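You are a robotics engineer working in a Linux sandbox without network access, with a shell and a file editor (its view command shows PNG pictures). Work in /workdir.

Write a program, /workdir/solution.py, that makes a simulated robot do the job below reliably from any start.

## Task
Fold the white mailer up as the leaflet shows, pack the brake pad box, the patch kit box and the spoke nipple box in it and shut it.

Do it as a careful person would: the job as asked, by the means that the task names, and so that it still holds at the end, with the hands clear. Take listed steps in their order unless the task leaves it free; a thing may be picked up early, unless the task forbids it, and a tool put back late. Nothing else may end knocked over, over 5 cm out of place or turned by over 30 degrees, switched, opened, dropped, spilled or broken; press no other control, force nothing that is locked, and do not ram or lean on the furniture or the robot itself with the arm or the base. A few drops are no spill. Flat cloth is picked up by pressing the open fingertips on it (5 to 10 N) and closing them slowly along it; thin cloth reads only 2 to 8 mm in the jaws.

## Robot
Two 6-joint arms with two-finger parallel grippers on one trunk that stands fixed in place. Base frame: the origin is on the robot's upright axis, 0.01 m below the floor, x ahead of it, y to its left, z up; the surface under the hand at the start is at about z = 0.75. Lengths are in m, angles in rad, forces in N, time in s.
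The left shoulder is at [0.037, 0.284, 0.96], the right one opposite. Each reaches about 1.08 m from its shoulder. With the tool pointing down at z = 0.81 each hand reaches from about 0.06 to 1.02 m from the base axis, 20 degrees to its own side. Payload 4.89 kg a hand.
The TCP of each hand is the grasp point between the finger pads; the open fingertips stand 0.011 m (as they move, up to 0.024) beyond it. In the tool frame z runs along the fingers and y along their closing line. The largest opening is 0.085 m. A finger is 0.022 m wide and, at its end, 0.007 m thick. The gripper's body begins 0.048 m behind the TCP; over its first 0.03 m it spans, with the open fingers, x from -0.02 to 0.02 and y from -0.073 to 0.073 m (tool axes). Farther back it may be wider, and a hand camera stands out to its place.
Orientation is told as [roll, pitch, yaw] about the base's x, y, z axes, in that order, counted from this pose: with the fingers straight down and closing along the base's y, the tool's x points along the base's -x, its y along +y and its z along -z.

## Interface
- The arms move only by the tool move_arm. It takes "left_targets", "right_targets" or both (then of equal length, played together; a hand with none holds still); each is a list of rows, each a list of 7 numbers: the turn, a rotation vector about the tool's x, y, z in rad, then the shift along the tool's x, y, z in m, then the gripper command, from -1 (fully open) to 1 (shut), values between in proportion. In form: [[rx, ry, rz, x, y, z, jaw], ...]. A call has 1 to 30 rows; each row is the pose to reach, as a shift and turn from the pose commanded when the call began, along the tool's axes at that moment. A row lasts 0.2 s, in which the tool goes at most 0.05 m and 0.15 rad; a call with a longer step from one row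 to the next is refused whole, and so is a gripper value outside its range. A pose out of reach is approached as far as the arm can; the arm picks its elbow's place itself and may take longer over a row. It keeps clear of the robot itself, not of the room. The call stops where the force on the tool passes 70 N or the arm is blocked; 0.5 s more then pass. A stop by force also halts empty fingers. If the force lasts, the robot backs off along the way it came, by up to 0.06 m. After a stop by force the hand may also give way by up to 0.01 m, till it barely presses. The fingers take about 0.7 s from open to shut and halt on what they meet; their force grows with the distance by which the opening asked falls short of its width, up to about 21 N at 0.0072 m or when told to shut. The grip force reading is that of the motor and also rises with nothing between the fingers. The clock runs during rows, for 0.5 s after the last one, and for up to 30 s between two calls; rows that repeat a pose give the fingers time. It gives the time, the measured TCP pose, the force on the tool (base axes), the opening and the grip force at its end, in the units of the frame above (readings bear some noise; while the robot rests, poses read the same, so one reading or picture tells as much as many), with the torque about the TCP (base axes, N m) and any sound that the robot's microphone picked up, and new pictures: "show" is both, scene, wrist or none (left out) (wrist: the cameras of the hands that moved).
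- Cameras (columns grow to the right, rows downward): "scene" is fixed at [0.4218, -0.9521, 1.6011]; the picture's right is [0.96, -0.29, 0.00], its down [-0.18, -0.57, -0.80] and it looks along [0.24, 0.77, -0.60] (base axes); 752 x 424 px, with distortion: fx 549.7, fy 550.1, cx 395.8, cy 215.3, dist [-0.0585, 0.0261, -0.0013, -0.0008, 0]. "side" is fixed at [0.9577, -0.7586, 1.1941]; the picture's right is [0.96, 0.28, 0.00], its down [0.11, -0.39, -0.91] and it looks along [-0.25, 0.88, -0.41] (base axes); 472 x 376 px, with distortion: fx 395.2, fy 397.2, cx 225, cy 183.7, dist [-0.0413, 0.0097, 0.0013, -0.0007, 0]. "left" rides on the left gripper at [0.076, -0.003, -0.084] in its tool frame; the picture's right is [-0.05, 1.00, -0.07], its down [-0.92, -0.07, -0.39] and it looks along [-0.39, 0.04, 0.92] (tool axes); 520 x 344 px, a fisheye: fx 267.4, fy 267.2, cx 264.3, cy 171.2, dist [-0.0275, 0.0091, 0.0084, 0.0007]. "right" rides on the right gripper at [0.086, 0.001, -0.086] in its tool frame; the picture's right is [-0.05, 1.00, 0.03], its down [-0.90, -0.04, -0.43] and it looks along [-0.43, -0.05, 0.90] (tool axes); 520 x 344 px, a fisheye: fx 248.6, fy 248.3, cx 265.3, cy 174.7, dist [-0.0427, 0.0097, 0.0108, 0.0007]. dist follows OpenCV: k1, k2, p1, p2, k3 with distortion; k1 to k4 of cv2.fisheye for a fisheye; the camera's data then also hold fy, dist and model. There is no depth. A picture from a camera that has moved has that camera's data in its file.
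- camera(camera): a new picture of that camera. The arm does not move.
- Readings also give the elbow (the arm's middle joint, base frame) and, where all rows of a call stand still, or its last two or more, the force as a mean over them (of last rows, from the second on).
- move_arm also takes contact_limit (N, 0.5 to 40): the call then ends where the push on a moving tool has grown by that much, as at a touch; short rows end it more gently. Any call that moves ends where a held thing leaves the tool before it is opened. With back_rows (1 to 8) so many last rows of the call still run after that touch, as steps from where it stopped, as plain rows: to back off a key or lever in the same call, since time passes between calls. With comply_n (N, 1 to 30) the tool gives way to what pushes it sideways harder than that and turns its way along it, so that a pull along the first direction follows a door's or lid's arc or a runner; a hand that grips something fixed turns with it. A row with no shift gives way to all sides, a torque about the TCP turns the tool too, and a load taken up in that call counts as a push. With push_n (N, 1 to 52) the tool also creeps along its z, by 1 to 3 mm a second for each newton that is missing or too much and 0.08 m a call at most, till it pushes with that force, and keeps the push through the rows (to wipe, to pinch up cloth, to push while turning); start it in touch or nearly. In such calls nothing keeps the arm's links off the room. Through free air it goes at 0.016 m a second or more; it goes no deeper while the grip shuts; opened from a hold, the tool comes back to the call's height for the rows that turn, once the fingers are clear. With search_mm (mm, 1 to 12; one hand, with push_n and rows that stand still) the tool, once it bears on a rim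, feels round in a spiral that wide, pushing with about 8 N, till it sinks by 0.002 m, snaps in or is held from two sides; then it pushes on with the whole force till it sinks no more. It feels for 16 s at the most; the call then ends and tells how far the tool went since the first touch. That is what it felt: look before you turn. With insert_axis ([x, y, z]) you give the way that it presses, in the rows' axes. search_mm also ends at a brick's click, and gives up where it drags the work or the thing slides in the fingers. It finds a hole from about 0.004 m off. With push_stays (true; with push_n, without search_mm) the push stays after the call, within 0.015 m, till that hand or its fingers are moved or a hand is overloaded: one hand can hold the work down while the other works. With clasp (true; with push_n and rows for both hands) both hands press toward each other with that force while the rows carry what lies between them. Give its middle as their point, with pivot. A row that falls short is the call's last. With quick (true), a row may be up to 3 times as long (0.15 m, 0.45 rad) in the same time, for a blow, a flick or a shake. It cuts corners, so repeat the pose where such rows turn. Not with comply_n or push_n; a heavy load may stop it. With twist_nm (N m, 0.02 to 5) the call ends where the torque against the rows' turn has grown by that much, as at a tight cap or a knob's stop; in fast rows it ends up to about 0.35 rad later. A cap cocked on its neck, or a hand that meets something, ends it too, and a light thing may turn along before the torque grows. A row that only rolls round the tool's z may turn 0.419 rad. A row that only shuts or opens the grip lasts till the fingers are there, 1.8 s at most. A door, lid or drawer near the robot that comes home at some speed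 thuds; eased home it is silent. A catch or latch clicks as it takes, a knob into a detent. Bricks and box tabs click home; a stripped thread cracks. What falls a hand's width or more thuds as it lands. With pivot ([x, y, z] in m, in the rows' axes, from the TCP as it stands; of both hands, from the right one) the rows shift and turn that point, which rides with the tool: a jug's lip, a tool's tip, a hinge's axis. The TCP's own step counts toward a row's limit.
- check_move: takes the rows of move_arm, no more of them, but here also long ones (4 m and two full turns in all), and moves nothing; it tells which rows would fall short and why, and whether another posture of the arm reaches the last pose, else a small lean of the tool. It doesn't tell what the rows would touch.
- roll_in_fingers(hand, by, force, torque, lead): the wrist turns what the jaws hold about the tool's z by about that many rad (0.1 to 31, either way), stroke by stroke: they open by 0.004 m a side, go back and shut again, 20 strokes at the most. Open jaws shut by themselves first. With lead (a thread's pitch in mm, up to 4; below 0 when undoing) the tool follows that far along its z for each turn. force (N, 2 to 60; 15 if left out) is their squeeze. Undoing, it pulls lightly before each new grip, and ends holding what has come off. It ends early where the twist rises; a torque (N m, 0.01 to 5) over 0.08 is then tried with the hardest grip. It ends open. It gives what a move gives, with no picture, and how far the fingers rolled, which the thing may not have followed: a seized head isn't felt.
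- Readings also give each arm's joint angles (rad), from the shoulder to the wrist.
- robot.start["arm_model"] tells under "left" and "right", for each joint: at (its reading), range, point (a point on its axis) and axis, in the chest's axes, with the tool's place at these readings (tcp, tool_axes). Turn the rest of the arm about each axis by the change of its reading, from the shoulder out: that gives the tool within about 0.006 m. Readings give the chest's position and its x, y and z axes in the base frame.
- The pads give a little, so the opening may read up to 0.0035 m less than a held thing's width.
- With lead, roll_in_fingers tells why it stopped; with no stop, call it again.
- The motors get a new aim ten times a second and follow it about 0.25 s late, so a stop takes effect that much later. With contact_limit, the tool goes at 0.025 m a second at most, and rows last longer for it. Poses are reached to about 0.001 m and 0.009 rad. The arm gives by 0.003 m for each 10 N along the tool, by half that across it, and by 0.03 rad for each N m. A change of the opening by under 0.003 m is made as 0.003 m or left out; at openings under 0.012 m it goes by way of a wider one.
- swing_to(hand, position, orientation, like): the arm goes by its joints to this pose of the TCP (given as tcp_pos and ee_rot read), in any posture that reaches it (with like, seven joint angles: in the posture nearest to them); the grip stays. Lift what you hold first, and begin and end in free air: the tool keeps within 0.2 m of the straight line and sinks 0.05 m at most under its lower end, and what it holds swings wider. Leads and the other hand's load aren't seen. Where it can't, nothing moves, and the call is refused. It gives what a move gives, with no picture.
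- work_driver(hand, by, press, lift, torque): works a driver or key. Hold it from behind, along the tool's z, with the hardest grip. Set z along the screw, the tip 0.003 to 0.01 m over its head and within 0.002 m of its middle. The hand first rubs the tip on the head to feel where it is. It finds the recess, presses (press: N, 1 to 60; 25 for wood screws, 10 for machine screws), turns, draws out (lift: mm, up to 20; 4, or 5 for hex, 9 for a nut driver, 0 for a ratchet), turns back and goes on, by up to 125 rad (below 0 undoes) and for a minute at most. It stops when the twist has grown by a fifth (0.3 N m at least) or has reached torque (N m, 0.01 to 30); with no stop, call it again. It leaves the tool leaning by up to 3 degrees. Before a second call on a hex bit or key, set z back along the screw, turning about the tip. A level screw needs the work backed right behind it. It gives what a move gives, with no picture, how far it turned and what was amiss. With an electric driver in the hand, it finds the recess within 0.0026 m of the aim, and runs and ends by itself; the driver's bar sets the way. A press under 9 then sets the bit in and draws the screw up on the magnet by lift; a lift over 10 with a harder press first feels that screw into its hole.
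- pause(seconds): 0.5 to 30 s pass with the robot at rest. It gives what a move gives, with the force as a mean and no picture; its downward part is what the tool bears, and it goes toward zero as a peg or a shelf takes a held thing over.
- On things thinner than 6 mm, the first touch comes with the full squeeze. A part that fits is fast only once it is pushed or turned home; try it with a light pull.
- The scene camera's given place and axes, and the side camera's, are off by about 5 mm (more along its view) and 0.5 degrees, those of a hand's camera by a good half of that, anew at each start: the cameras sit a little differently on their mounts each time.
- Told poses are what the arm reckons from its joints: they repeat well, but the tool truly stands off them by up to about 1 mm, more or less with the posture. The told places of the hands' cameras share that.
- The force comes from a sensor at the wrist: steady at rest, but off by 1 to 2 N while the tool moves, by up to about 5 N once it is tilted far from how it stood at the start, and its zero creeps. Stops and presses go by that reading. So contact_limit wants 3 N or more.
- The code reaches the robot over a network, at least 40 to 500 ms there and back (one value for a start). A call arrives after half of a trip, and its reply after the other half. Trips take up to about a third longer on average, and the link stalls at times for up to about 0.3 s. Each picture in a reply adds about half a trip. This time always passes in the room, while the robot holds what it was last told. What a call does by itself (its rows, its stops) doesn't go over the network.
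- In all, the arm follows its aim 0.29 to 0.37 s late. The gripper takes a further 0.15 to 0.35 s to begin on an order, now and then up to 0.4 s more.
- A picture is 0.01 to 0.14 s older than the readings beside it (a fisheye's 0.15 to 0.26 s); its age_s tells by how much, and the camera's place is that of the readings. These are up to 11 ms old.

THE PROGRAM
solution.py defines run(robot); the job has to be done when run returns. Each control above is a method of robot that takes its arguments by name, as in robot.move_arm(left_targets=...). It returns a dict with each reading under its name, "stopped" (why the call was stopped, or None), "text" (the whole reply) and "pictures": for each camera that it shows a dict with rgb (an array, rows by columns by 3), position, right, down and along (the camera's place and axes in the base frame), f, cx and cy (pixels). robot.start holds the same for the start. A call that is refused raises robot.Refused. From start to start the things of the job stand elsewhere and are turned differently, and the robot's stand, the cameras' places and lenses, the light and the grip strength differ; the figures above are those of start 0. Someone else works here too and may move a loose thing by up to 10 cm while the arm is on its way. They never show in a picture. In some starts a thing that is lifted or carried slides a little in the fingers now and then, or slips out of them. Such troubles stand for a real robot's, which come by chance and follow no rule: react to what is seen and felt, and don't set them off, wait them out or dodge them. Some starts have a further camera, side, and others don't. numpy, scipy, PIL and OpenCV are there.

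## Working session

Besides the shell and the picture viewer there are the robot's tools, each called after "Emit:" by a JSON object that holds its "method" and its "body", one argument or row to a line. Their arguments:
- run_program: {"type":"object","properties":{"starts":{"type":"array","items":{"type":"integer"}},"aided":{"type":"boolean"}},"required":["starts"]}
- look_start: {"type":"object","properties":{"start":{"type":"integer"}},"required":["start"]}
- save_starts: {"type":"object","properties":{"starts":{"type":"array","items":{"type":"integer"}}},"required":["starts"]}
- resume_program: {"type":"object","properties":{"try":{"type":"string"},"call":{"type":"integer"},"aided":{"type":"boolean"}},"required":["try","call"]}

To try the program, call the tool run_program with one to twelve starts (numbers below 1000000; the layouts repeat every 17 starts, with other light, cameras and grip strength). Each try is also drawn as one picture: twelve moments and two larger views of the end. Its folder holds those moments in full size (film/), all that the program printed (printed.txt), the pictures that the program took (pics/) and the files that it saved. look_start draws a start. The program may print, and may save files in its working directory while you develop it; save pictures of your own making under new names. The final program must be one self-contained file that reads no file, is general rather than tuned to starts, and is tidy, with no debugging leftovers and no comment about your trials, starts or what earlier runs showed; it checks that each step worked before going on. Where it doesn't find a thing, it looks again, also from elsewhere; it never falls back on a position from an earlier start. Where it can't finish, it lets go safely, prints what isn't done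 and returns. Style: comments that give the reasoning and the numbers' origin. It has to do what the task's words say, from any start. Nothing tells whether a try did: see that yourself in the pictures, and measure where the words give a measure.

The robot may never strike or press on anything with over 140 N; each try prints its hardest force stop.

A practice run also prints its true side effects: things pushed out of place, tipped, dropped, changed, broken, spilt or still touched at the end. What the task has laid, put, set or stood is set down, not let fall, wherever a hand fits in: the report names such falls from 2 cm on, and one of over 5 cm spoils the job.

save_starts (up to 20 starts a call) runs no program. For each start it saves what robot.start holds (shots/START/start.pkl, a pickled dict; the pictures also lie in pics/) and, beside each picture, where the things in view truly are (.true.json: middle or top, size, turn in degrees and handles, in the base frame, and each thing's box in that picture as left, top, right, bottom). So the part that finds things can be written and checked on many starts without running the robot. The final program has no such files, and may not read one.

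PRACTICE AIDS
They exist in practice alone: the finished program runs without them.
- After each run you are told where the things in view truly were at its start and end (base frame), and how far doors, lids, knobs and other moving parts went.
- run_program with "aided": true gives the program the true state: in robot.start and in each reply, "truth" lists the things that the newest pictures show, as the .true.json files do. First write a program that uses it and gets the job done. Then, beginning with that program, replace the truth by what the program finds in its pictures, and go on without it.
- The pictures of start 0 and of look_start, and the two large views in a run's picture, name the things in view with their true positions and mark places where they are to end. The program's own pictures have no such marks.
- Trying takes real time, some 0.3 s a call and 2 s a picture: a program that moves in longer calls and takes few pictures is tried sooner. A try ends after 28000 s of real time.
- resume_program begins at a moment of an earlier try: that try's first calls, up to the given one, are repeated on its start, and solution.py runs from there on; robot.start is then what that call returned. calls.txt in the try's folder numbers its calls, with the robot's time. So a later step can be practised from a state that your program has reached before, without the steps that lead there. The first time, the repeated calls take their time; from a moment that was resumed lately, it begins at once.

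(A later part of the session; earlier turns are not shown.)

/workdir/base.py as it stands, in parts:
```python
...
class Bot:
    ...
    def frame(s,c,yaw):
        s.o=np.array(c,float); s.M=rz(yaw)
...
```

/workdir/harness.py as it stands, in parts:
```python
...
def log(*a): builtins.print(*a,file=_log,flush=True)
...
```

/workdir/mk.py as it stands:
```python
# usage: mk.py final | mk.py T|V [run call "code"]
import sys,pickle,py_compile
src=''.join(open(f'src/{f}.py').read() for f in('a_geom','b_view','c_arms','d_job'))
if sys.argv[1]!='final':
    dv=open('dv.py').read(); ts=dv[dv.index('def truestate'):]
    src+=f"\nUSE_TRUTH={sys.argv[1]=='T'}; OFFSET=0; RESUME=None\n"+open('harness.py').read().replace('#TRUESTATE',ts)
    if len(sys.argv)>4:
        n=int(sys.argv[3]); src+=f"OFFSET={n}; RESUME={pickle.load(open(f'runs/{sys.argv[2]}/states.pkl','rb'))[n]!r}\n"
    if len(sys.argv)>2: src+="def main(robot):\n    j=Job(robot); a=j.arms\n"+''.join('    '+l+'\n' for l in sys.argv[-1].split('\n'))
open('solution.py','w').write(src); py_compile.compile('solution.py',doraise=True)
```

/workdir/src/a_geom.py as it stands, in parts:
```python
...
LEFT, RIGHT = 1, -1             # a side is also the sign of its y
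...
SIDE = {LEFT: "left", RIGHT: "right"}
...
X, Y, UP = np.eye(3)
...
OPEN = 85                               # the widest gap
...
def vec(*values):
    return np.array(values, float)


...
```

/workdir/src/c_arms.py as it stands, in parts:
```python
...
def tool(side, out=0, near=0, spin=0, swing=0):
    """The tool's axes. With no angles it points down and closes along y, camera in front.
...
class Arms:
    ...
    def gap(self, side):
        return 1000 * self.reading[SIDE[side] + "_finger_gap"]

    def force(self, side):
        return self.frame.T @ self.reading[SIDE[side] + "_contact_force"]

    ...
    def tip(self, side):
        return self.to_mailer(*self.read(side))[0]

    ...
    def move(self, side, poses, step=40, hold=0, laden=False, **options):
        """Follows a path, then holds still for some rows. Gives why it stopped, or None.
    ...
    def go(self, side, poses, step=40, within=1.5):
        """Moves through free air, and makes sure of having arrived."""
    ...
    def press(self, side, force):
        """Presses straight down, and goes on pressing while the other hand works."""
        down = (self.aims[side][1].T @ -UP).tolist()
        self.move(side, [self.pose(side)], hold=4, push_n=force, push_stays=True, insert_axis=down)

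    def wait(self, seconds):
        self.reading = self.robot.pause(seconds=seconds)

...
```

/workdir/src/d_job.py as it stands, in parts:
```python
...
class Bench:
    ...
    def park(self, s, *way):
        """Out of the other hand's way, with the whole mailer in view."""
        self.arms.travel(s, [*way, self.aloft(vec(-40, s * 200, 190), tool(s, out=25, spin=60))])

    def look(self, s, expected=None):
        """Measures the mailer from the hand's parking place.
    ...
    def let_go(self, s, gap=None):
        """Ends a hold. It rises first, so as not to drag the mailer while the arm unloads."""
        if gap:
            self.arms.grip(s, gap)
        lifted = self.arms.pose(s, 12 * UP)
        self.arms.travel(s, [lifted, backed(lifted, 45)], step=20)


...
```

```bash
cd /workdir && sed -n 298,630p src/d_job.py
```

```text
        def behind(angle, height=-2):   # a little low, since the blank slides back a bit
            return backed(self.behind_front(s, s * 45, angle), height)

        tipping = [over(90, a) for a in span(back + 12, 6, 2)]
        arms.go(-s, [backed(tipping[0], 60), tipping[0]], within=3)
        arms.move(-s, tipping, hold=2)
        tip, axes, gap = behind(back + 18, 20)
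        arms.travel(s, [(tip + vec(-25, s * 25, 130), axes, gap)])
        arms.go(s, [(tip + x * X, axes, gap) for x in (-25, -25, 0)], step=20)
        # Pressing close to the crease takes some 17 N, which also keeps the blank from sliding.
        arms.move(-s, tipping[::-2] + [over(-30, a) for a in (70, *span(back + 8, 3, 3))])
        # The edge sinks by a pad's length. The finger follows it in steps that are too
        # small to pull the floor away from under the other hand.
        for height in (13, 6, -2):
            arms.move(s, [behind(back + 18, height)], step=4)
            arms.move(-s, [arms.pose(-s, -2 * UP)])
        arms.press(-s, 30)
        arms.move(s, [behind(a) for a in span(back + 18, 90, 5)], hold=2)
        arms.move(s, [behind(a) for a in span(85, 35, 7)])
        arms.travel(s, [arms.pose(s, 70 * UP)])
        self.let_go(-s)
        self.look(s, {"front": (0, 43, 60), "back": (10, back, 45)})

    @staticmethod
    def bent_ears(wall):
        """An overbent wall's ears meet the flat side walls, which bend them outward."""
        return {f"{side} {wall} ear": (-24, -11, 0) for side in SIDE.values()}

    def overbend_back(self, s):
        """Bends the back wall forward to 155 degrees, with the upright lid as a connecting rod."""
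        arms, axes = self.arms, tool(s, spin=90)

        def behind(angle):      # the far pad reaches 13 mm past the wing's rear edge
            edge = vec(HALF_DEPTH + 163 * cos(angle) + FACE * sin(angle), s * 110, 163 * sin(angle))
            return edge - vec(OPEN / 2, 0, 13.5 + FACE * cos(angle)), axes, OPEN

        def rod(wall, lid=90, gap=0):   # astride the middle of the wing, 70 mm up the lid
            tip = vec(HALF_DEPTH + WALL * cos(wall) + 70 * cos(lid), s * 110,
                      FACE + WALL * sin(wall) + 70 * sin(lid))
            return tip, tool(s, near=lid - 90, spin=90), gap

        # The lid makes up 0.6 of the way to that edge. Begin 7 degrees short of it.
        first = self.mailer["back"] + 0.6 * self.mailer["lid"] - 7
        arms.go(s, [backed(behind(first), 110), behind(first)], within=3)
        arms.move(s, [behind(a) for a in span(first, 90, 5)])
        arms.move(s, [arms.pose(s, -12 * UP), (rod(90)[0] - 8 * X, axes, 22)], step=6, hold=1)
        arms.move(s, [rod(90)], step=3, hold=3)
        arms.move(s, [rod(a) for a in (*span(95, 135, 5), *span(137, 155, 2))])
        arms.wait(12)           # the crease creeps while it is held
        # The lid was bent backward meanwhile: a nod forward leaves it leaning just off the box.
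        arms.move(s, [rod(a) for a in span(150, 90, 7)] + [rod(90, 100)], hold=2)
        arms.move(s, [rod(90, 85)] + [rod(90, 85, gap) for gap in span(0, 60, 8)], hold=2)
        arms.travel(s, [arms.pose(s, 50 * UP), arms.pose(s, vec(-60, s * 50, 55))])
        self.look(s, {"back": (60, 86, 100), "lid": (-30, -7, 15), **self.bent_ears("back")})

    def overbend_front(self, s):
        """Pushes the front wall over until its ears meet the side walls, and holds it there."""
        behind = partial(self.behind_front, s, -s * 23)     # near the holder, so as not to turn the blank
        first = max(self.mailer["front"] - 18, 18)
        start = (behind(first)[0] - 3 * X, tool(s), 0)
        self.arms.go(s, [backed(start, 90), start], within=3)
        self.arms.move(s, [behind(a) for a in (*span(first, 135, 7.5), *span(138, 150, 3))])
        self.arms.wait(15)
        self.arms.travel(s, [behind(a) for a in span(140, 60, 10)] + [backed(behind(60), 70)])
        self.look(s, {"front": (40, 85, 100), **self.bent_ears("front")})

    def raise_walls(self):
        """Step 2. The hand on whose side the lid lies does the work, if it reaches."""
        def rear_poses(s):
            return [self.wing_pad(s, vec(230, s * 94, z), angle) for z, angle in ((70, 0), (0, 0), (40, 15))]

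        m = self.mailer
        s = self.handy(rear_poses, LEFT if m["y"] + 175 * sin(m["yaw"]) > 0 else RIGHT)
        insist("lifting the back wall", lambda attempt: self.lift_back(s, attempt),
               lambda: self.mailer["back"] > 24, tries=8)
        insist("lifting the front wall", lambda _: self.lift_front(s), lambda: self.mailer["front"] > 25)
        # The holder moves out to a side wall, for the two walls now sweep over the floor.
        self.pin(-s, (vec(0, -s * 162, 9), tool(-s, out=25, spin=90), OPEN), 40)
        insist("raising the back wall", lambda _: self.overbend_back(s), lambda: self.mailer["back"] > 76)
        insist("raising the front wall", lambda _: self.overbend_front(s), lambda: self.mailer["front"] > 72)
        self.let_go(-s)
        self.park(-s)

    def square_up(self):
        """Slides the mailer, clear of the cartons, to where the hands can lean out on both
        sides of it: square to the robot and 520 mm or more ahead of it. It goes back by
        140 mm at most, which is still well inside where its lid lay."""
        self.survey(list(CARTONS))
        points = np.vstack([edges_of(carton_parts(carton))[0] for carton in self.cartons.values()])
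        now = vec(self.mailer["x"], self.mailer["y"], self.mailer["yaw"])

        def cost(path):         # 58 by 230 mm is half of what the floor and flat side walls cover
            rooms = [(np.abs((points - vec(x, y, 0)) @ about(UP, yaw))[:, :2] - (58, 230)).max(1).min()
                     for x, y, yaw in path]
            x, y, yaw = path[-1]
            return abs(x - 520) + 0.3 * abs(y) + 4 * abs(yaw) + 2 * sum(max(20 - room, 0) for room in rooms)

        # The powers let the sideways shift and the turn come before or after the shift back.
        path = min(([now + k ** vec(1, *powers) * change for k in span(0.1, 1, 0.1)]
                    for change in product(span(0, 140, 20), span(-80, 80, 20), span(0, -now[2], 8))
                    for powers in product((0.4, 2), repeat=2)), key=cost)
        self.arms.travel(LEFT, [self.arms.pose(LEFT, 80 * UP)])
        self.hold_front(RIGHT)
        hold, places = self.arms.pose(RIGHT), []
        for x, y, yaw in path:
            self.adopt({**self.mailer, "x": x, "y": y, "yaw": yaw})
            places.append(self.arms.to_base(*hold))
        self.arms.move(RIGHT, [self.arms.to_mailer(*place) for place in places], step=8, hold=1)

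    def fold_ear(self, s, end, attempt):
        """Sweeps an ear inward with the side of the shut fingers, 38 mm from its crease."""
        name = f"{SIDE[s]} {END[end]} ear"

        def behind(angle):
            height = 18 if end == BACK else 35      # low at the back, to pass under the wing
            point = vec(end * (HALF_DEPTH + height), s * 128, -FACE - HALF_PAD)
            tip = self.on(name, point, angle) - FACE * UP
            # Under the lid's wing the hand leans out, and swings round to the front as it goes.
            share = np.clip((angle - 25) / 125, 0, 1)
            return tip, tool(s, 40 - 20 * share, 0, 90, 90 * share) if end == BACK else tool(s), 0

        if end == BACK:
            start = (behind(0)[0] + 25 * X, *behind(0)[1:])
            self.arms.go(s, [backed(start, 130), start], within=3)
        else:
            self.arms.go(s, [backed(behind(-20), 70), behind(-20)], within=3)
        self.arms.move(s, [behind(a) for a in span(-10, 160 + 4 * attempt, 10)], hold=10)
        self.arms.move(s, [behind(a) for a in span(150, 60, 10)])
        self.arms.travel(s, [backed(behind(60), 85)])
        self.look(s, {**self.leaning(), name: (0, 87, 110)})

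    def leaning(self):
        """How the back wall and the lid may stand after a push."""
        return {"back": (62, self.mailer["back"], 95), "lid": (-25, self.mailer["lid"], 20)}

    def fold_ears(self, s):
        """Step 3, on one side. The rising side wall takes an ear the last few degrees."""
        for end in END:
            name = f"{SIDE[s]} {END[end]} ear"
            insist("folding the " + name, lambda attempt: self.fold_ear(s, end, attempt),
                   lambda: self.mailer[name] > 74)

    @staticmethod
    def side_angles(s, outer, top, inner):
        return {f"{SIDE[s]} outer": outer, f"{SIDE[s]} top": top, f"{SIDE[s]} inner": inner}

    def lift_side(self, s):
        """Step 4 begins at the inner wall's cut edge, 134.4 mm from the floor's crease."""
        def pad(point, _=0):            # the side of the shut fingers
            return point + HALF_PAD * s * Y, tool(s, spin=90), 0

        def lift(attempt):
            self.lift_edge(s, vec(0, s * HALF_WIDTH, 0), s * Y, 134.4, pad, -s * Y, 5 + attempt, shrink=1.5)
            self.look(s, self.side_angles(s, (0, 36, 57), (0, 7, 30), (0, 1, 9)))

        insist(f"lifting the {SIDE[s]} wall", lift, lambda: self.mailer[f"{SIDE[s]} outer"] > 20)

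    def erect_back(self, s):
        """Pushes the back wall upright by the lid's wing: a leaning wall lifts its ears, and
        the side walls can't roll over them."""
        def behind(x, z):
            return vec(x - OPEN / 2, s * 110, z), tool(s, spin=90), OPEN

        def push(attempt):
            x, _, z = self.on("lid", vec(215, 0, 0))       # level with the wing's upper edge
            self.arms.go(s, [behind(x + 22, 200), behind(x + 22, min(z - 14, 140))], within=5)
            self.arms.move(s, [behind(48 - 5 * attempt, 140)], step=10, hold=5 + 20 * attempt)
            self.arms.move(s, [behind(95, 140)], step=5)
            self.arms.travel(s, [behind(95, 200)])
            self.mailer["back"] = 85
            self.look(s, self.leaning())

        insist("setting the back wall upright", push, lambda: self.mailer["back"] > 83.5)

    def roll_side(self, s):
        """Stands a side wall up and rolls its inner wall over the ears, between open jaws."""
        arms, gap = self.arms, 52

        def inner_finger_at(y, z):      # its back pushes the wall's outer face
            return vec(-3, s * (y + FINGER + gap / 2), z), tool(s), gap

        def raising(angle):             # 13 mm past the cut edge, while all three panels are in line
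            return inner_finger_at(HALF_WIDTH + FACE + 138 * cos(angle), 134 * sin(angle) - 13.5)

        def tipping(angle):             # 47 mm up the inner wall; two creases share the bend
            return inner_finger_at(HALF_WIDTH - 6.9 * sin(angle / 2) - 47 * sin(angle) + FACE * cos(angle),
                                   66.4 + 6.9 * cos(angle / 2) + 47 * cos(angle) + FACE * sin(angle))

        def astride(z, gap):            # the outer finger runs just clear of the wall's top
            lean = min(6, 0.35 * (gap - 10))
            return vec(-3, s * (94 - 0.4 * gap + (68 - z) * sin(lean)), z), tool(s, out=-lean), gap

        def cradling(angle):            # astride a wall that leans outward
            hinge, axes = vec(0, s * HALF_WIDTH, FACE), tool(s, out=90 - angle)
            return hinge + axes @ tool(s).T @ (astride(60, gap)[0] - hinge), axes, gap

        outer, top, inner = (self.mailer[name] for name in self.side_angles(s, 0, 0, 0))
        if top + inner < 45 and outer < 70:
            path = [raising(a) for a in span(outer - 6, 90, 5)] + [tipping(a) for a in span(0, 90, 7.5)]
        else:                           # it is bent over already, but the tabs didn't catch
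            path = [cradling(a) for a in span(outer - 5, 90, 5)]
        arms.go(s, [backed(path[0], 110), path[0]], within=3)
        arms.move(s, path, hold=2)
        # The jaws sink astride the wall and close on the way. They lean inward, so that the
        # inner finger lifts the wall as it comes: its tabs would jam on the floor otherwise.
        for _ in range(3):
            if not arms.feel(s, [astride(*p) for p in ((60, 52), (35, 51), (22, 46), (13, 38))], 4, 18):
                arms.move(s, [astride(15 - 0.05 * g, g) for g in span(38, 10, 1.5)], hold=2)
                arms.grip(s, 0)
            if rolled := arms.gap(s) < 13:
                arms.grip(s, 30)
                break
            # Up before open, so that the wall's edge can't wedge itself against a pad.
            arms.move(s, [astride(z, g) for z, g in ((22, 30), (35, 42)) if z > arms.tip(s)[2]]
                      + [astride(60, 52)], step=4)
        arms.go(s, [arms.pose(s, 80 * UP)], within=5)
        return rolled

    def seat_side(self, s):
        """Presses on the wall's top, 68 mm up, until both tabs click into the floor's slots."""
        arms = self.arms
        arms.go(s, [(vec(-3, s * 87, 80), tool(s), 0)] * 4)
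        for z in (59, 55, 51):          # about 20, 30 and 40 N
            arms.move(s, [(vec(-3, s * 87, z), tool(s), 0)], step=2, hold=3)
            if arms.clicks >= 2:
                break
        arms.travel(s, [arms.pose(s, 50 * UP)])

    def latched(self, s):
        """Whether both tabs have clicked home, and hold the wall upright and doubled over."""
        outer, top, inner = (self.mailer[name] for name in self.side_angles(s, 0, 0, 0))
        return self.arms.clicks >= 2 and outer > 83 and top + inner > 160

    def close_side(self, s):
        """The rest of step 4, and step 5, on one side."""
        def roll(_):
            self.erect_back(s)
            if self.roll_side(s):
                self.seat_side(s)
            if self.arms.clicks:
                angles = self.side_angles(s, (75, 90, 93), (87, 90, 93), (87, 90, 93))
            else:
                angles = self.side_angles(s, (30, 52, 93), (0, 40, 93), (0, 55, 99))
            self.look(s, {**angles, **self.leaning()})

        self.arms.clicks = 0
        insist(f"rolling the {SIDE[s]} wall in", roll, lambda: self.latched(s))

    def fold_tray(self):
        """While one hand works on its own side, the other one holds the front wall."""
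        self.raise_walls()
        self.square_up()
        for s, steps in ((LEFT, [self.fold_ears]), (RIGHT, [self.fold_ears, self.lift_side]),
                         (LEFT, [self.lift_side, self.close_side]), (RIGHT, [self.close_side])):
            self.hold_front(-s)
            self.look(s, {"front": (84, 90, 96), **self.leaning()})
            for step in steps:
                step(s)
            self.let_go(-s, 35)
            self.look(-s, {"front": (70, 88, 96), **self.leaning()})


class Packer(Bench):
    """Sets the cartons side by side on the floor, lengthwise from front to back."""

    def outline(self, parts):
        """Points on the parts' edges, in the mailer's frame."""
        return (edges_of(parts)[0] - self.arms.origin) @ self.arms.frame

    def obstacles(self, name):
        others = [carton_parts(carton) for other, carton in self.cartons.items() if carton and other != name]
        return np.vstack([self.outline(parts) for parts in (mailer_parts(self.mailer), *others)])

    def inspect(self, s, names):
        """Looks straight down into the tray, so that the walls hide none of the floor."""
        self.arms.travel(s, [(vec(0, 0, 150), tool(s), OPEN)])
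        view = self.view(s)
        self.adopt(track_mailer([view], self.mailer, {}) or self.mailer)
        return self.spot(s, names, view)

    def grasp_pose(self, s, name):
        """A pose astride the carton's width that is in reach and has room, or None.

        The wrist leans 8 degrees toward the camera, which later keeps it off the open lid.
        The fingers pass the carton by 7 mm a side, and their corners the table by 2 mm.
        """
        carton = self.cartons[name]
        x, y, turn = self.local(carton)
        obstacles = self.obstacles(name)
        swing = (s * turn + 120) % 180 - 120        # camera to the front or to the outside
        for extra, near in product((0, -180 * np.sign(swing)), (8, 0)):
            pose = vec(x, y, 5.5), tool(s, near=near, swing=swing + extra), carton["width"] + 14
            way = [(pose[0] + height * UP, *pose[1:]) for height in span(95, 0, 20)]
            if not any(touches(step, obstacles) for step in way) and self.arms.reaches(s, way):
                return pose
        return None

    def squeeze(self, s, width):
        """Closes on a carton with 0.7 to 4 N, which carries its weight of 0.2 to 0.5 N.

        Jaws that are asked for 1 mm less than its width drive on hard enough to crush it.
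        So they creep up on it, by way of a wider opening since they make no step under 3 mm.
        They go in whole mm from where they last halted, so a touch that is too light to hold
        is given time to fade: what is left of it would add to the next step.
        """
        arms, gap = self.arms, width + 2.25
        while gap > width - 3.5:
            arms.move(s, [arms.pose(s, gap=gap + 4.5)] * 3 + [arms.pose(s, gap=gap)], hold=1)
            force = arms.grip_force(s)
            if force > 0.68:
                return True
            gap -= 0.05 if force > 0.17 else 0.25
        return False

    def pick(self, s, name):
        """Takes hold of a carton, looking again from close by since it may have been moved."""
        arms = self.arms
        # Each stage has its height, and how far sideways the hand may still go on the way there.
        for height, drift in ((95, np.inf), (28, 20), (0, 6)):
            pose = self.grasp_pose(s, name)
            if pose is None or np.linalg.norm((pose[0] - arms.tip(s))[:2]) > drift:
                return False
            if height:
                arms.go(s, [(pose[0] + height * UP, *pose[1:])], within=height / 15)
                if not self.spot(s, [name]):
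                    return False
        arms.feel(s, [pose])
        size = {key: self.cartons[name][key] for key in ("length", "width")}
        held = arms.tip(s)[2] < 10 and self.squeeze(s, size["width"])
        self.sizes[name] = size if held else None
        return held
```

```bash
cd /workdir && cat harness.py && cat lg && W=150 ./lg 085_start371869 478 520
```

```text
# ======== development harness
import pickle,builtins,sys,time as _time
np.set_printoptions(precision=1,suppress=True,linewidth=200)
_log=open('log.txt','w')
def log(*a): builtins.print(*a,file=_log,flush=True)
LONG={'front':'front wall','back':'back wall','lid':'lid','flap':'tuck flap'}
for _h in SIDE.values(): LONG.update({_h+' front ear':_h+' front ear',_h+' back ear':_h+' back ear',_h+' wing':_h+' lid wing',_h+' outer':_h+' outer wall',_h+' top':_h+' wall top',_h+' inner':_h+' inner wall'})
def sh(k): return {'front':'F','back':'B','lid':'Lid','flap':'T'}.get(k) or ''.join(w[0] for w in k.split()[:-1])+k.split()[-1][0].upper()
FLAT={**{k:0. for k in PANELS},'x':550.,'y':0.,'z':741.,'yaw':0.}
#TRUESTATE
class Spy:
    def __init__(o,r): o.r=r; o.start=r.start; o.Refused=r.Refused; o.n=OFFSET; o.T={}; o.old={}; o.pics=[]; o.states={}; o.upd(r.start)
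    def upd(o,r):
        o.seen=[t['name'] for t in r.get('truth') or []]; o.T.update({t['name']:t for t in r.get('truth') or []})
    def __getattr__(o,k):
        def f(**kw):
            j=o.job; o.states[o.n]=pickle.dumps((j.mailer,j.mounts,j.whites,j.cartons,j.arms.aims,j.sizes))
            r=getattr(o.r,k)(**kw); o.n+=1
            if k!='check_move': o.upd(r)
            return r
        return f
    def changes(o):
        a=o.job.arms; d={sh(k):round(o.T['white mailer '+v]['now']) for k,v in LONG.items() if 'white mailer '+v in o.seen}
        out=[f'{k}={v}' for k,v in d.items() if abs(o.old.get(k,0)-v)>1]; o.old.update({k:v for k,v in d.items() if abs(o.old.get(k,0)-v)>1})
        for k in('white mailer',*CARTONS):
            if k in o.seen:
                t=o.T[k]; v=vec(*np.array(t['centre'])*1000,t['yaw'],t['tilt'])
                if k in o.old and np.abs(v-o.old[k]).max()>1.5: out.append(f"{k[:5]}={np.round(a.frame.T@(v[:3]-a.origin)).astype(int)}{(v[3]-o.job.mailer['yaw']+90*(k!='white mailer'))%180-90:.0f}/{v[4]:.0f}"); o.old[k]=v
                o.old.setdefault(k,v)
        return ' '.join(out)
def where():
    f=sys._getframe(2)
    while f.f_code.co_name in('go','feel','grip','press','_move','look','spot','view','_look'): f=f.f_back
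    return f'{f.f_code.co_name}:{f.f_lineno}'
_m=Arms.move
def _move(a,s,*p,**k):
    r=_m(a,s,*p,**k)
    log(f"[{SPY.n}|{a.reading['time']:.0f}] {where()} {SIDE[s][0]}{a.tip(s)} F{a.force(s)} g{a.gap(s):.1f}/{a.reading[SIDE[s]+'_grip_force']:.0f}",SPY.changes(),a.reading.get('heard') or '',('TOUCH' if 'changed by as much' in a.reading['text'] else 'STOP '+a.reading['text'][a.reading['text'].find('stopped'):].split('\n')[0][:130]) if r else '')
    return r
Arms.move=_move
_v=Bench.view
def _view(j,s):
    v=_v(j,s); v.index=len(SPY.pics); SPY.pics.append(dict(n=SPY.n,tag=where(),hand=s,pic=v.picture,blocks=j.arms.blocks(s),truth=dict(SPY.T),seen=SPY.seen,mount=j.mounts[s],white=j.whites.get(s),mailer=dict(j.mailer))); return v
Bench.view=_view
_t=track_mailer
def track_mailer(views,state,ranges,*more):
    t0=_time.time(); fit=_t(views,state,ranges,*more); SPY.pics[-1].update(prior=state,ranges=ranges,fit=fit,views=[v.index for v in views])
    msg=f"  LOOK {SPY.n} {where()} {_time.time()-t0:.0f}s "+(f"q{quality(views,mailer_parts(fit)):.2f} "+' '.join(f'{sh(k)}={fit[k]:.0f}' for k in ranges)+f" d{vec(*[fit[k]-state[k] for k in('x','y','yaw')])}" if fit else 'NONE')
    if SPY.seen:
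        tr=truestate(SPY.T,state['z'],fit or state,SPY.seen); SPY.pics[-1]['true']=tr
        if fit: msg+=f" ERR{vec(*[fit[k]-tr[k] for k in('x','y','yaw')])} "+' '.join(f'{sh(k)}:{fit[k]:.0f}/{tr[k]:.0f}' for k in LONG if abs(fit[k]-tr[k])>2.5)
        if USE_TRUTH and (not fit or np.hypot(fit['x']-tr['x'],fit['y']-tr['y'])>4 or abs(fit['yaw']-tr['yaw'])>2 or any(abs(fit[k]-tr[k])>10 for k in ranges)): fit=tr; msg+=' VISIONFAIL'
    log(msg); return fit
_c=find_carton
def find_carton(view,white,name,level,*more):
    fit=_c(view,white,name,level,*more); K=('x','y','yaw','length','width'); j=SPY.job
    msg=f"  SPOT {SPY.n} {name[:5]} "+(f"{vec(*j.local(fit),fit['length'],fit['width'])}" if fit else 'NONE')
    if name in SPY.seen:
        t=SPY.T[name]; c=np.array(t['centre'])*1000; tr=dict(x=c[0],y=c[1],z=level(c),yaw=t['yaw'],length=t['size'][0]*1000,width=t['size'][1]*1000,height=16)
        if fit: e=vec(*[fit[k]-tr[k] for k in K]); e[2]=(e[2]+90)%180-90; msg+=f' ERR{e}'
        else: msg+=f' true {vec(*j.local(tr))}'
        if fit and np.abs(e).max()>5: msg+=' VISIONOFF'
    elif fit: msg+=' NOTSEEN'
    log(msg); return fit
_J=Job.__init__
def _init(j,r):
    _J(j,r); r.job=j
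    if RESUME:
        m,j.mounts,j.whites,j.cartons,j.arms.aims,*z=pickle.loads(RESUME); j.adopt(m); j.sizes=(z or [j.sizes])[0]
Job.__init__=_init
_run=run
def run(robot):
    global SPY
    SPY=Spy(robot)
    try: main(SPY)
    except GiveUp as e: print('GIVEUP',e)
    finally: pickle.dump(SPY.pics,open('pics.pkl','wb')); pickle.dump(SPY.states,open('states.pkl','wb'))
def main(robot): _run(robot)
#!/bin/sh
# lg run_start from [to] : log lines between call numbers, compacted
awk -v a=${2:-0} -v b=${3:-9999} 'match($0,/^\[[0-9]+/){n=substr($0,2,RLENGTH-1)+0} n>=a&&n<=b' runs/$1/log.txt | grep -v -E "^\[[0-9|]+\] (park|withdraw)[^=]*$" | sed 's/  */ /g; s/\[ /[/g; s/|[0-9]*\]/]/; s/STOP the force on the tool changed by as much/TOUCH/' | cut -c1-${W:-200}
[478] travel:631 l[0.2 113.5 97.3] F[-1.7 -0.4 2.8] g84.8/0 Lid=-2 
[479] travel:631 l[-31. 201.6 190.2] F[-1.2 -0.2 3.1] g84.8/0 
[480] travel:631 r[-48.5 -198.1 191. ] F[-0.5 -1.1 0.2] g85.1/0 
 LOOK 481 bend_wing:1477 1s q0.37 Lid=-2 rW=91 d[-2. -9.4 -0.1] ERR[0.6 0.3 0.3] lT:89/93 rT:90/93
[483] pin:830 r[-0.7 -95.3 131.2] F[-0.9 -0.7 0.5] g85.1/0 
[484] pin:831 r[0.5 -96. 72.6] F[-1.1 -1.4 0.6] g85.1/0 
[485] pin:832 r[1.3 -97.1 68.1] F[-2.7 -4.4 22.4] g86.5/11 
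[486] close_lid:1506 l[25.9 -0.2 162.9] F[-0.3 -0.1 1.5] g84.8/0 
[488] close_lid:1509 l[-49.5 -0.6 127.3] F[1.1 -0.4 4.3] g85.1/2 Lid=4 T=76 white=[-59 10 3]-0/0 brake=[-56 62 13]-1/0 patch=[-57 -42 13]-0/0 spoke=[-
[490] close_lid:1511 l[-33.4 -0.1 125.5] F[-0.2 0.4 1.6] g64.4/70 Lid=-22 T=141 white=[-150 10 60]-0/21 brake=[-146 61 68]-0/21 patch=[-144 -42 67]-0/
[491] close_lid:1513 l[-10.4 -0.3 107.1] F[-0.6 -0.2 1.8] g64.4/70 white=[-123 10 35]-0/18 brake=[-119 62 44]-0/18 patch=[-118 -41 43]-0/18 spoke=[-11
[492] close_lid:1514 l[-18.1 -0.7 104.6] F[12.8 1.3 39.8] g64.7/70 Lid=1 white=[-120 9 22]1/20 brake=[-116 61 31]-0/20 patch=[-114 -43 30]-0/20 spoke=
[493] close_lid:1517 l[-27.3 -0.6 95.8] F[3.5 -0.4 10.5] g64.4/8 Lid=-41 white=[-125 8 3]1/0 brake=[-124 60 13]1/0 patch=[-121 -43 13]-0/0 spoke=[-122
[494] press_lid:1522 l[-26.5 -0.6 96.8] F[0.9 -1.2 5.3] g63.7/7 Lid=-38 white=[-125 8 5]1/2 brake=[-124 60 15]1/2 patch=[-121 -43 15]-0/2 spoke=[-121 
[496] travel:631 l[-28.7 -0.1 106.5] F[-0.1 0. -0.2] g62.7/68 Lid=-24 white=[-145 9 35]1/19 brake=[-140 61 44]1/19 patch=[-138 -42 43]-0/19 spoke=[-13
[497] travel:631 l[-28.2 0. 176.4] F[-0.5 -0.7 0. ] g63.4/68 white=[-143 9 103]1/17 brake=[-139 61 112]1/17 patch=[-137 -42 111]-0/17 spoke=[-137 9 11
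[498] travel:631 r[0.4 -114. 96.8] F[-0.6 -0.6 -0.2] g85.1/0 
[499] travel:631 r[-48.6 -198.4 189.2] F[-1. -0.9 -0.4] g84.8/0 
[500] travel:631 l[-31.8 201.5 190. ] F[-1.7 -0.6 3.5] g85.1/0 Lid=-8 T=68 white=[-61 61 3]23/0 brake=[-80 111 13]23/0 patch=[-38 15 13]22/0 spoke=[-5
 LOOK 501 shut_lid:1540 2s q0.23 Lid=89 T=52 d[-63.1 56.9 22.4] ERR[0.3 -1.5 -0. ] Lid:89/-8 T:52/68 lbE:87/90 lT:89/93 rT:90/93
[502] travel:631 l[-4.7 110.1 280.4] F[-1.2 -0.1 2.5] g85.1/0 
 LOOK 503 shut_lid:1540 4s q0.23 Lid=89 T=57 d[-63.5 57.3 22.1] ERR[0.1 -1.3 -0.1] B:94/90 Lid:89/-8 T:57/68 lT:90/93 rT:90/93
[504] travel:631 l[-31.9 201.7 190.1] F[-1.6 0.1 3.5] g85.1/0 
```

```bash
cd /workdir; W=170 ./lg 085_start371869 455 481
```

```text
[455] travel:631 r[-50.3 -197.5 190.4] F[-0.9 -0.5 0. ] g84.8/0 
[456] travel:631 l[-29.8 201.8 190.6] F[-1.5 -0.6 3. ] g84.8/0 
 LOOK 457 bend_wing:1477 1s q0.41 Lid=-3 lW=90 d[-0.6 1.2 -0.2] ERR[-0.2 -0.7 0.5] lbE:87/90 lT:91/94
[458] travel:631 r[-49.2 -197.8 190.8] F[-0.6 -1.1 0.1] g84.8/0 
 LOOK 459 bend_wings:1483 1s q0.35 rW=1 d[0.6 0.6 -0.3] ERR[0.4 -0.1 0.3] lbE:87/90 lT:90/94
[460] pin:830 l[-0.7 95.3 131.3] F[-1.2 0.3 3.2] g84.8/0 
[461] pin:831 l[0.5 96.5 72.5] F[-1.8 -0. 3.4] g84.8/0 
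[462] pin:832 l[1.3 96.8 68.1] F[-3.3 1.8 23.1] g86.1/10 
[463] travel:631 r[-48.4 -197.9 189.7] F[-1. -0.7 0.3] g84.8/0 
 LOOK 464 bend_wing:1441 1s q0.34 Lid=-3 d[0. 0.5 0.1] ERR[0.2 0.4 0.2] lbE:87/90 lT:90/94
[465] travel:631 r[40.1 -220.3 199.5] F[-2.1 -1.1 0.4] g40.3/0 
[466] bend_wing:1461 r[58.2 -97.6 114.5] F[-2.1 -1.2 0.8] g40.3/0 
[467] bend_wing:1462 r[58.5 -96.4 114.3] F[-2.9 -1.3 0.7] g2.6/85 
[468] bend_wing:1463 r[46.3 -85.5 116.6] F[0.8 -8.7 -0.3] g2.6/85 lT=93 rW=87 white=[0 -3 4]1/0 brake=[0 48 13]1/0 patch=[4 -55 13]1/0 spoke=[3 -4 13]1/0 
[469] bend_wing:1464 r[49.5 -93.9 116.2] F[-0.9 -9.5 2.5] g2.6/85 rW=51 
[471] bend_wing:1465 r[48.2 -92.6 115.5] F[-2.2 -2.5 -0.3] g30.0/0 rW=44 white=[-1 -9 3]0/0 brake=[0 42 13]0/0 patch=[1 -60 13]0/0 spoke=[2 -8 13]0/0 
[472] travel:631 r[6.7 -130.2 147.4] F[-1.8 -2.6 -0.8] g30.0/0 
[473] bend_wing:1467 r[70.6 -126.2 114.2] F[-2.1 -1.7 0.4] g41.9/0 rW=41 white=[0 -11 3]1/0 patch=[5 -62 13]1/0 spoke=[4 -11 13]1/0 
[474] bend_wing:1468 r[45.6 -85.6 114.8] F[-1.6 -3.2 0.5] g41.9/1 rW=109 white=[-2 -9 5]-1/1 patch=[0 -59 15]-1/1 spoke=[0 -8 14]-1/1 
[475] bend_wing:1470 r[55.3 -44.1 114.5] F[-1.8 -0.9 1.1] g14.9/1 Lid=-6 rW=168 white=[-1 -10 3]0/0 patch=[2 -61 13]0/0 spoke=[2 -9 13]0/0 
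[476] bend_wing:1473 r[27.1 -45. 116.5] F[-0.5 -3.1 0.8] g71.9/1 Lid=0 rW=95 white=[-2 -8 4]-1/0 patch=[0 -58 13]-1/0 spoke=[1 -7 13]-1/0 
[477] travel:631 r[28.6 -123.6 157.9] F[-1.7 -0.7 0.5] g71.9/0 rW=91 
[478] travel:631 l[0.2 113.5 97.3] F[-1.7 -0.4 2.8] g84.8/0 Lid=-2 
[479] travel:631 l[-31. 201.6 190.2] F[-1.2 -0.2 3.1] g84.8/0 
[480] travel:631 r[-48.5 -198.1 191. ] F[-0.5 -1.1 0.2] g85.1/0 
 LOOK 481 bend_wing:1477 1s q0.37 Lid=-2 rW=91 d[-2. -9.4 -0.1] ERR[0.6 0.3 0.3] lT:89/93 rT:90/93
```

```bash
cd /workdir && cat > xh.txt <<'EOF'
def box():
    t=SPY.T['white mailer']; p=a.frame.T@(np.array(t['centre'])*1000-a.origin); return vec(p[0],p[1],t['yaw']-j.mailer['yaw'],t['tilt'])
s=RIGHT
for y,out,f,g,mode in [(96,23,26,OPEN,0),(96,23,14,OPEN,0),(96,23,26,80,0),(96,23,26,OPEN,1),(96,18,26,OPEN,0),(96,23,18,OPEN,1)]:
    j.look(s)
    pose=(vec(0,s*y,72),tool(s,out=out,spin=90),g)
    a.go(s,[(pose[0]+60*UP,*pose[1:])],within=5); a.go(s,[pose],step=20,within=5)
    b0=box()
    if mode==0: a.press(s,f)
    else: a.move(s,[a.pose(s,-(4+0.3*f)*UP)],step=2)
    log('EXP',y,out,f,g,mode)
    for k in range(6):
        log('   ',round(a.reading['time'],1),box()-b0,a.tip(s),a.force(s),round(a.gap(s),1),a.reading[SIDE[s]+'_grip_force']); a.wait(2)
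    j.let_go(s); j.park(s)
    s=-s if abs((box()-b0)[1])>5 else s
EOF
python3 mk.py V 085_start371869 481 "$(cat xh.txt)"
```

```text
(no output)
```

Emit:
{"method": "resume_program", "body": {
  "try": "085_start371869",
  "call": 481,
  "aided": true
}}

```text
start 371869: the program ran to its end; ended at 1120 s after 80 calls; force stops 0; side effects: none; picture: runs/086_start371869/film.png
truly, at the start (base frame, m): white mailer middle [0.602, -0.002, 0.74], turned -80.0 degrees; brake pad box middle [0.603, 0.356, 0.747], turned -73.0 degrees; white mailer inside top [0.606, -0.002, 0.742], turned -80.0 degrees; patch kit box middle [0.648, -0.321, 0.747], turned -107.0 degrees; spoke nipple box middle [0.747, -0.316, 0.747], turned -96.0 degrees; white mailer left inner wall middle [0.569, 0.192, 0.74], turned to 0.0 degrees (shut 90.0, open 0.0); white mailer left wall top middle [0.575, 0.157, 0.74], turned to 0.0 degrees (shut 90.0, open 0.0); white mailer left outer wall middle [0.581, 0.122, 0.74], turned to -0.0 degrees (shut 90.0, open 0.0); white mailer left back ear middle [0.669, 0.126, 0.74], turned to 0.0 degrees (shut 90.0, open 0.0); white mailer left front ear middle [0.496, 0.096, 0.74], turned to -0.0 degrees (shut 90.0, open 0.0); white mailer right inner wall middle [0.635, -0.197, 0.74], turned to 0.0 degrees (shut 90.0, open 0.0); white mailer left lid wing middle [0.758, 0.132, 0.74], turned to 0.0 degrees (shut 90.0, open 0.0); white mailer back wall middle [0.69, 0.013, 0.74], turned to -0.0 degrees (shut 90.0, open 0.0); white mailer right wall top middle [0.629, -0.162, 0.74], turned to 0.0 degrees (shut 90.0, open 0.0); white mailer front wall middle [0.514, -0.017, 0.74], turned to 0.0 degrees (shut 90.0, open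 0.0); white mailer right outer wall middle [0.623, -0.127, 0.74], turned to -0.0 degrees (shut 90.0, open 0.0)
truly, at the end (base frame, m): white mailer middle [0.611, -0.01, 0.74], turned -88.0 degrees; brake pad box middle [0.61, 0.042, 0.75], turned 2.0 degrees; white mailer inside top [0.615, -0.01, 0.742], turned -88.0 degrees; patch kit box middle [0.616, -0.06, 0.75], turned -178.0 degrees; spoke nipple box middle [0.614, -0.009, 0.75], turned -178.0 degrees; white mailer left lid wing middle [0.642, 0.074, 0.861], turned to 89.7 degrees (shut 90.0, open 0.0); white mailer right lid wing middle [0.648, -0.09, 0.861], turned to 90.6 degrees (shut 90.0, open 0.0); white mailer right wall top middle [0.614, -0.1, 0.805], turned to 93.1 degrees (shut 90.0, open 0.0); white mailer left wall top middle [0.607, 0.08, 0.805], turned to 93.1 degrees (shut 90.0, open 0.0); white mailer right front ear middle [0.583, -0.101, 0.772], turned to 89.5 degrees (shut 90.0, open 0.0); white mailer right outer wall middle [0.615, -0.103, 0.773], turned to 89.6 degrees (shut 90.0, open 0.0); white mailer left outer wall middle [0.607, 0.084, 0.773], turned to 89.6 degrees (shut 90.0, open 0.0); white mailer right inner wall middle [0.614, -0.096, 0.773], turned to 86.2 degrees (shut 90.0, open 0.0); white mailer left front ear middle [0.576, 0.079, 0.772], turned to 89.5 degrees (shut 90.0, open 0.0); white mailer left inner wall middle [0.607, 0.077, 0.773], turned to 86.2 degrees (shut 90.0, open 0.0); white mailer right back ear middle [0.646, -0.098, 0.771], turned to 89.5 degrees (shut 90.0, open 0.0)
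truly, parts that move: white mailer left inner wall turns from 90 (shut) to 0 (open) degrees: 0 at the start, 0 to 109.8 on the way, 86.2 at the end; white mailer left wall top turns from 90 (shut) to 0 (open) degrees: 0 at the start, 0 to 99 on the way, 93.1 at the end; white mailer left outer wall turns from 90 (shut) to 0 (open) degrees: -0 at the start, -0 to 90.4 on the way, 89.6 at the end; white mailer left back ear turns from 90 (shut) to 0 (open) degrees: 0 at the start, -32.7 to 155.1 on the way, 89.5 at the end; white mailer left front ear turns from 90 (shut) to 0 (open) degrees: -0 at the start, -26.2 to 161.6 on the way, 89.5 at the end; white mailer right inner wall turns from 90 (shut) to 0 (open) degrees: 0 at the start, 0 to 103.5 on the way, 86.2 at the end; white mailer left lid wing turns from 90 (shut) to 0 (open) degrees: 0 at the start, -0.1 to 165.3 on the way, 89.7 at the end; white mailer back wall turns from 90 (shut) to 0 (open) degrees: -0 at the start, -0 to 92.4 on the way, 90.3 at the end
```

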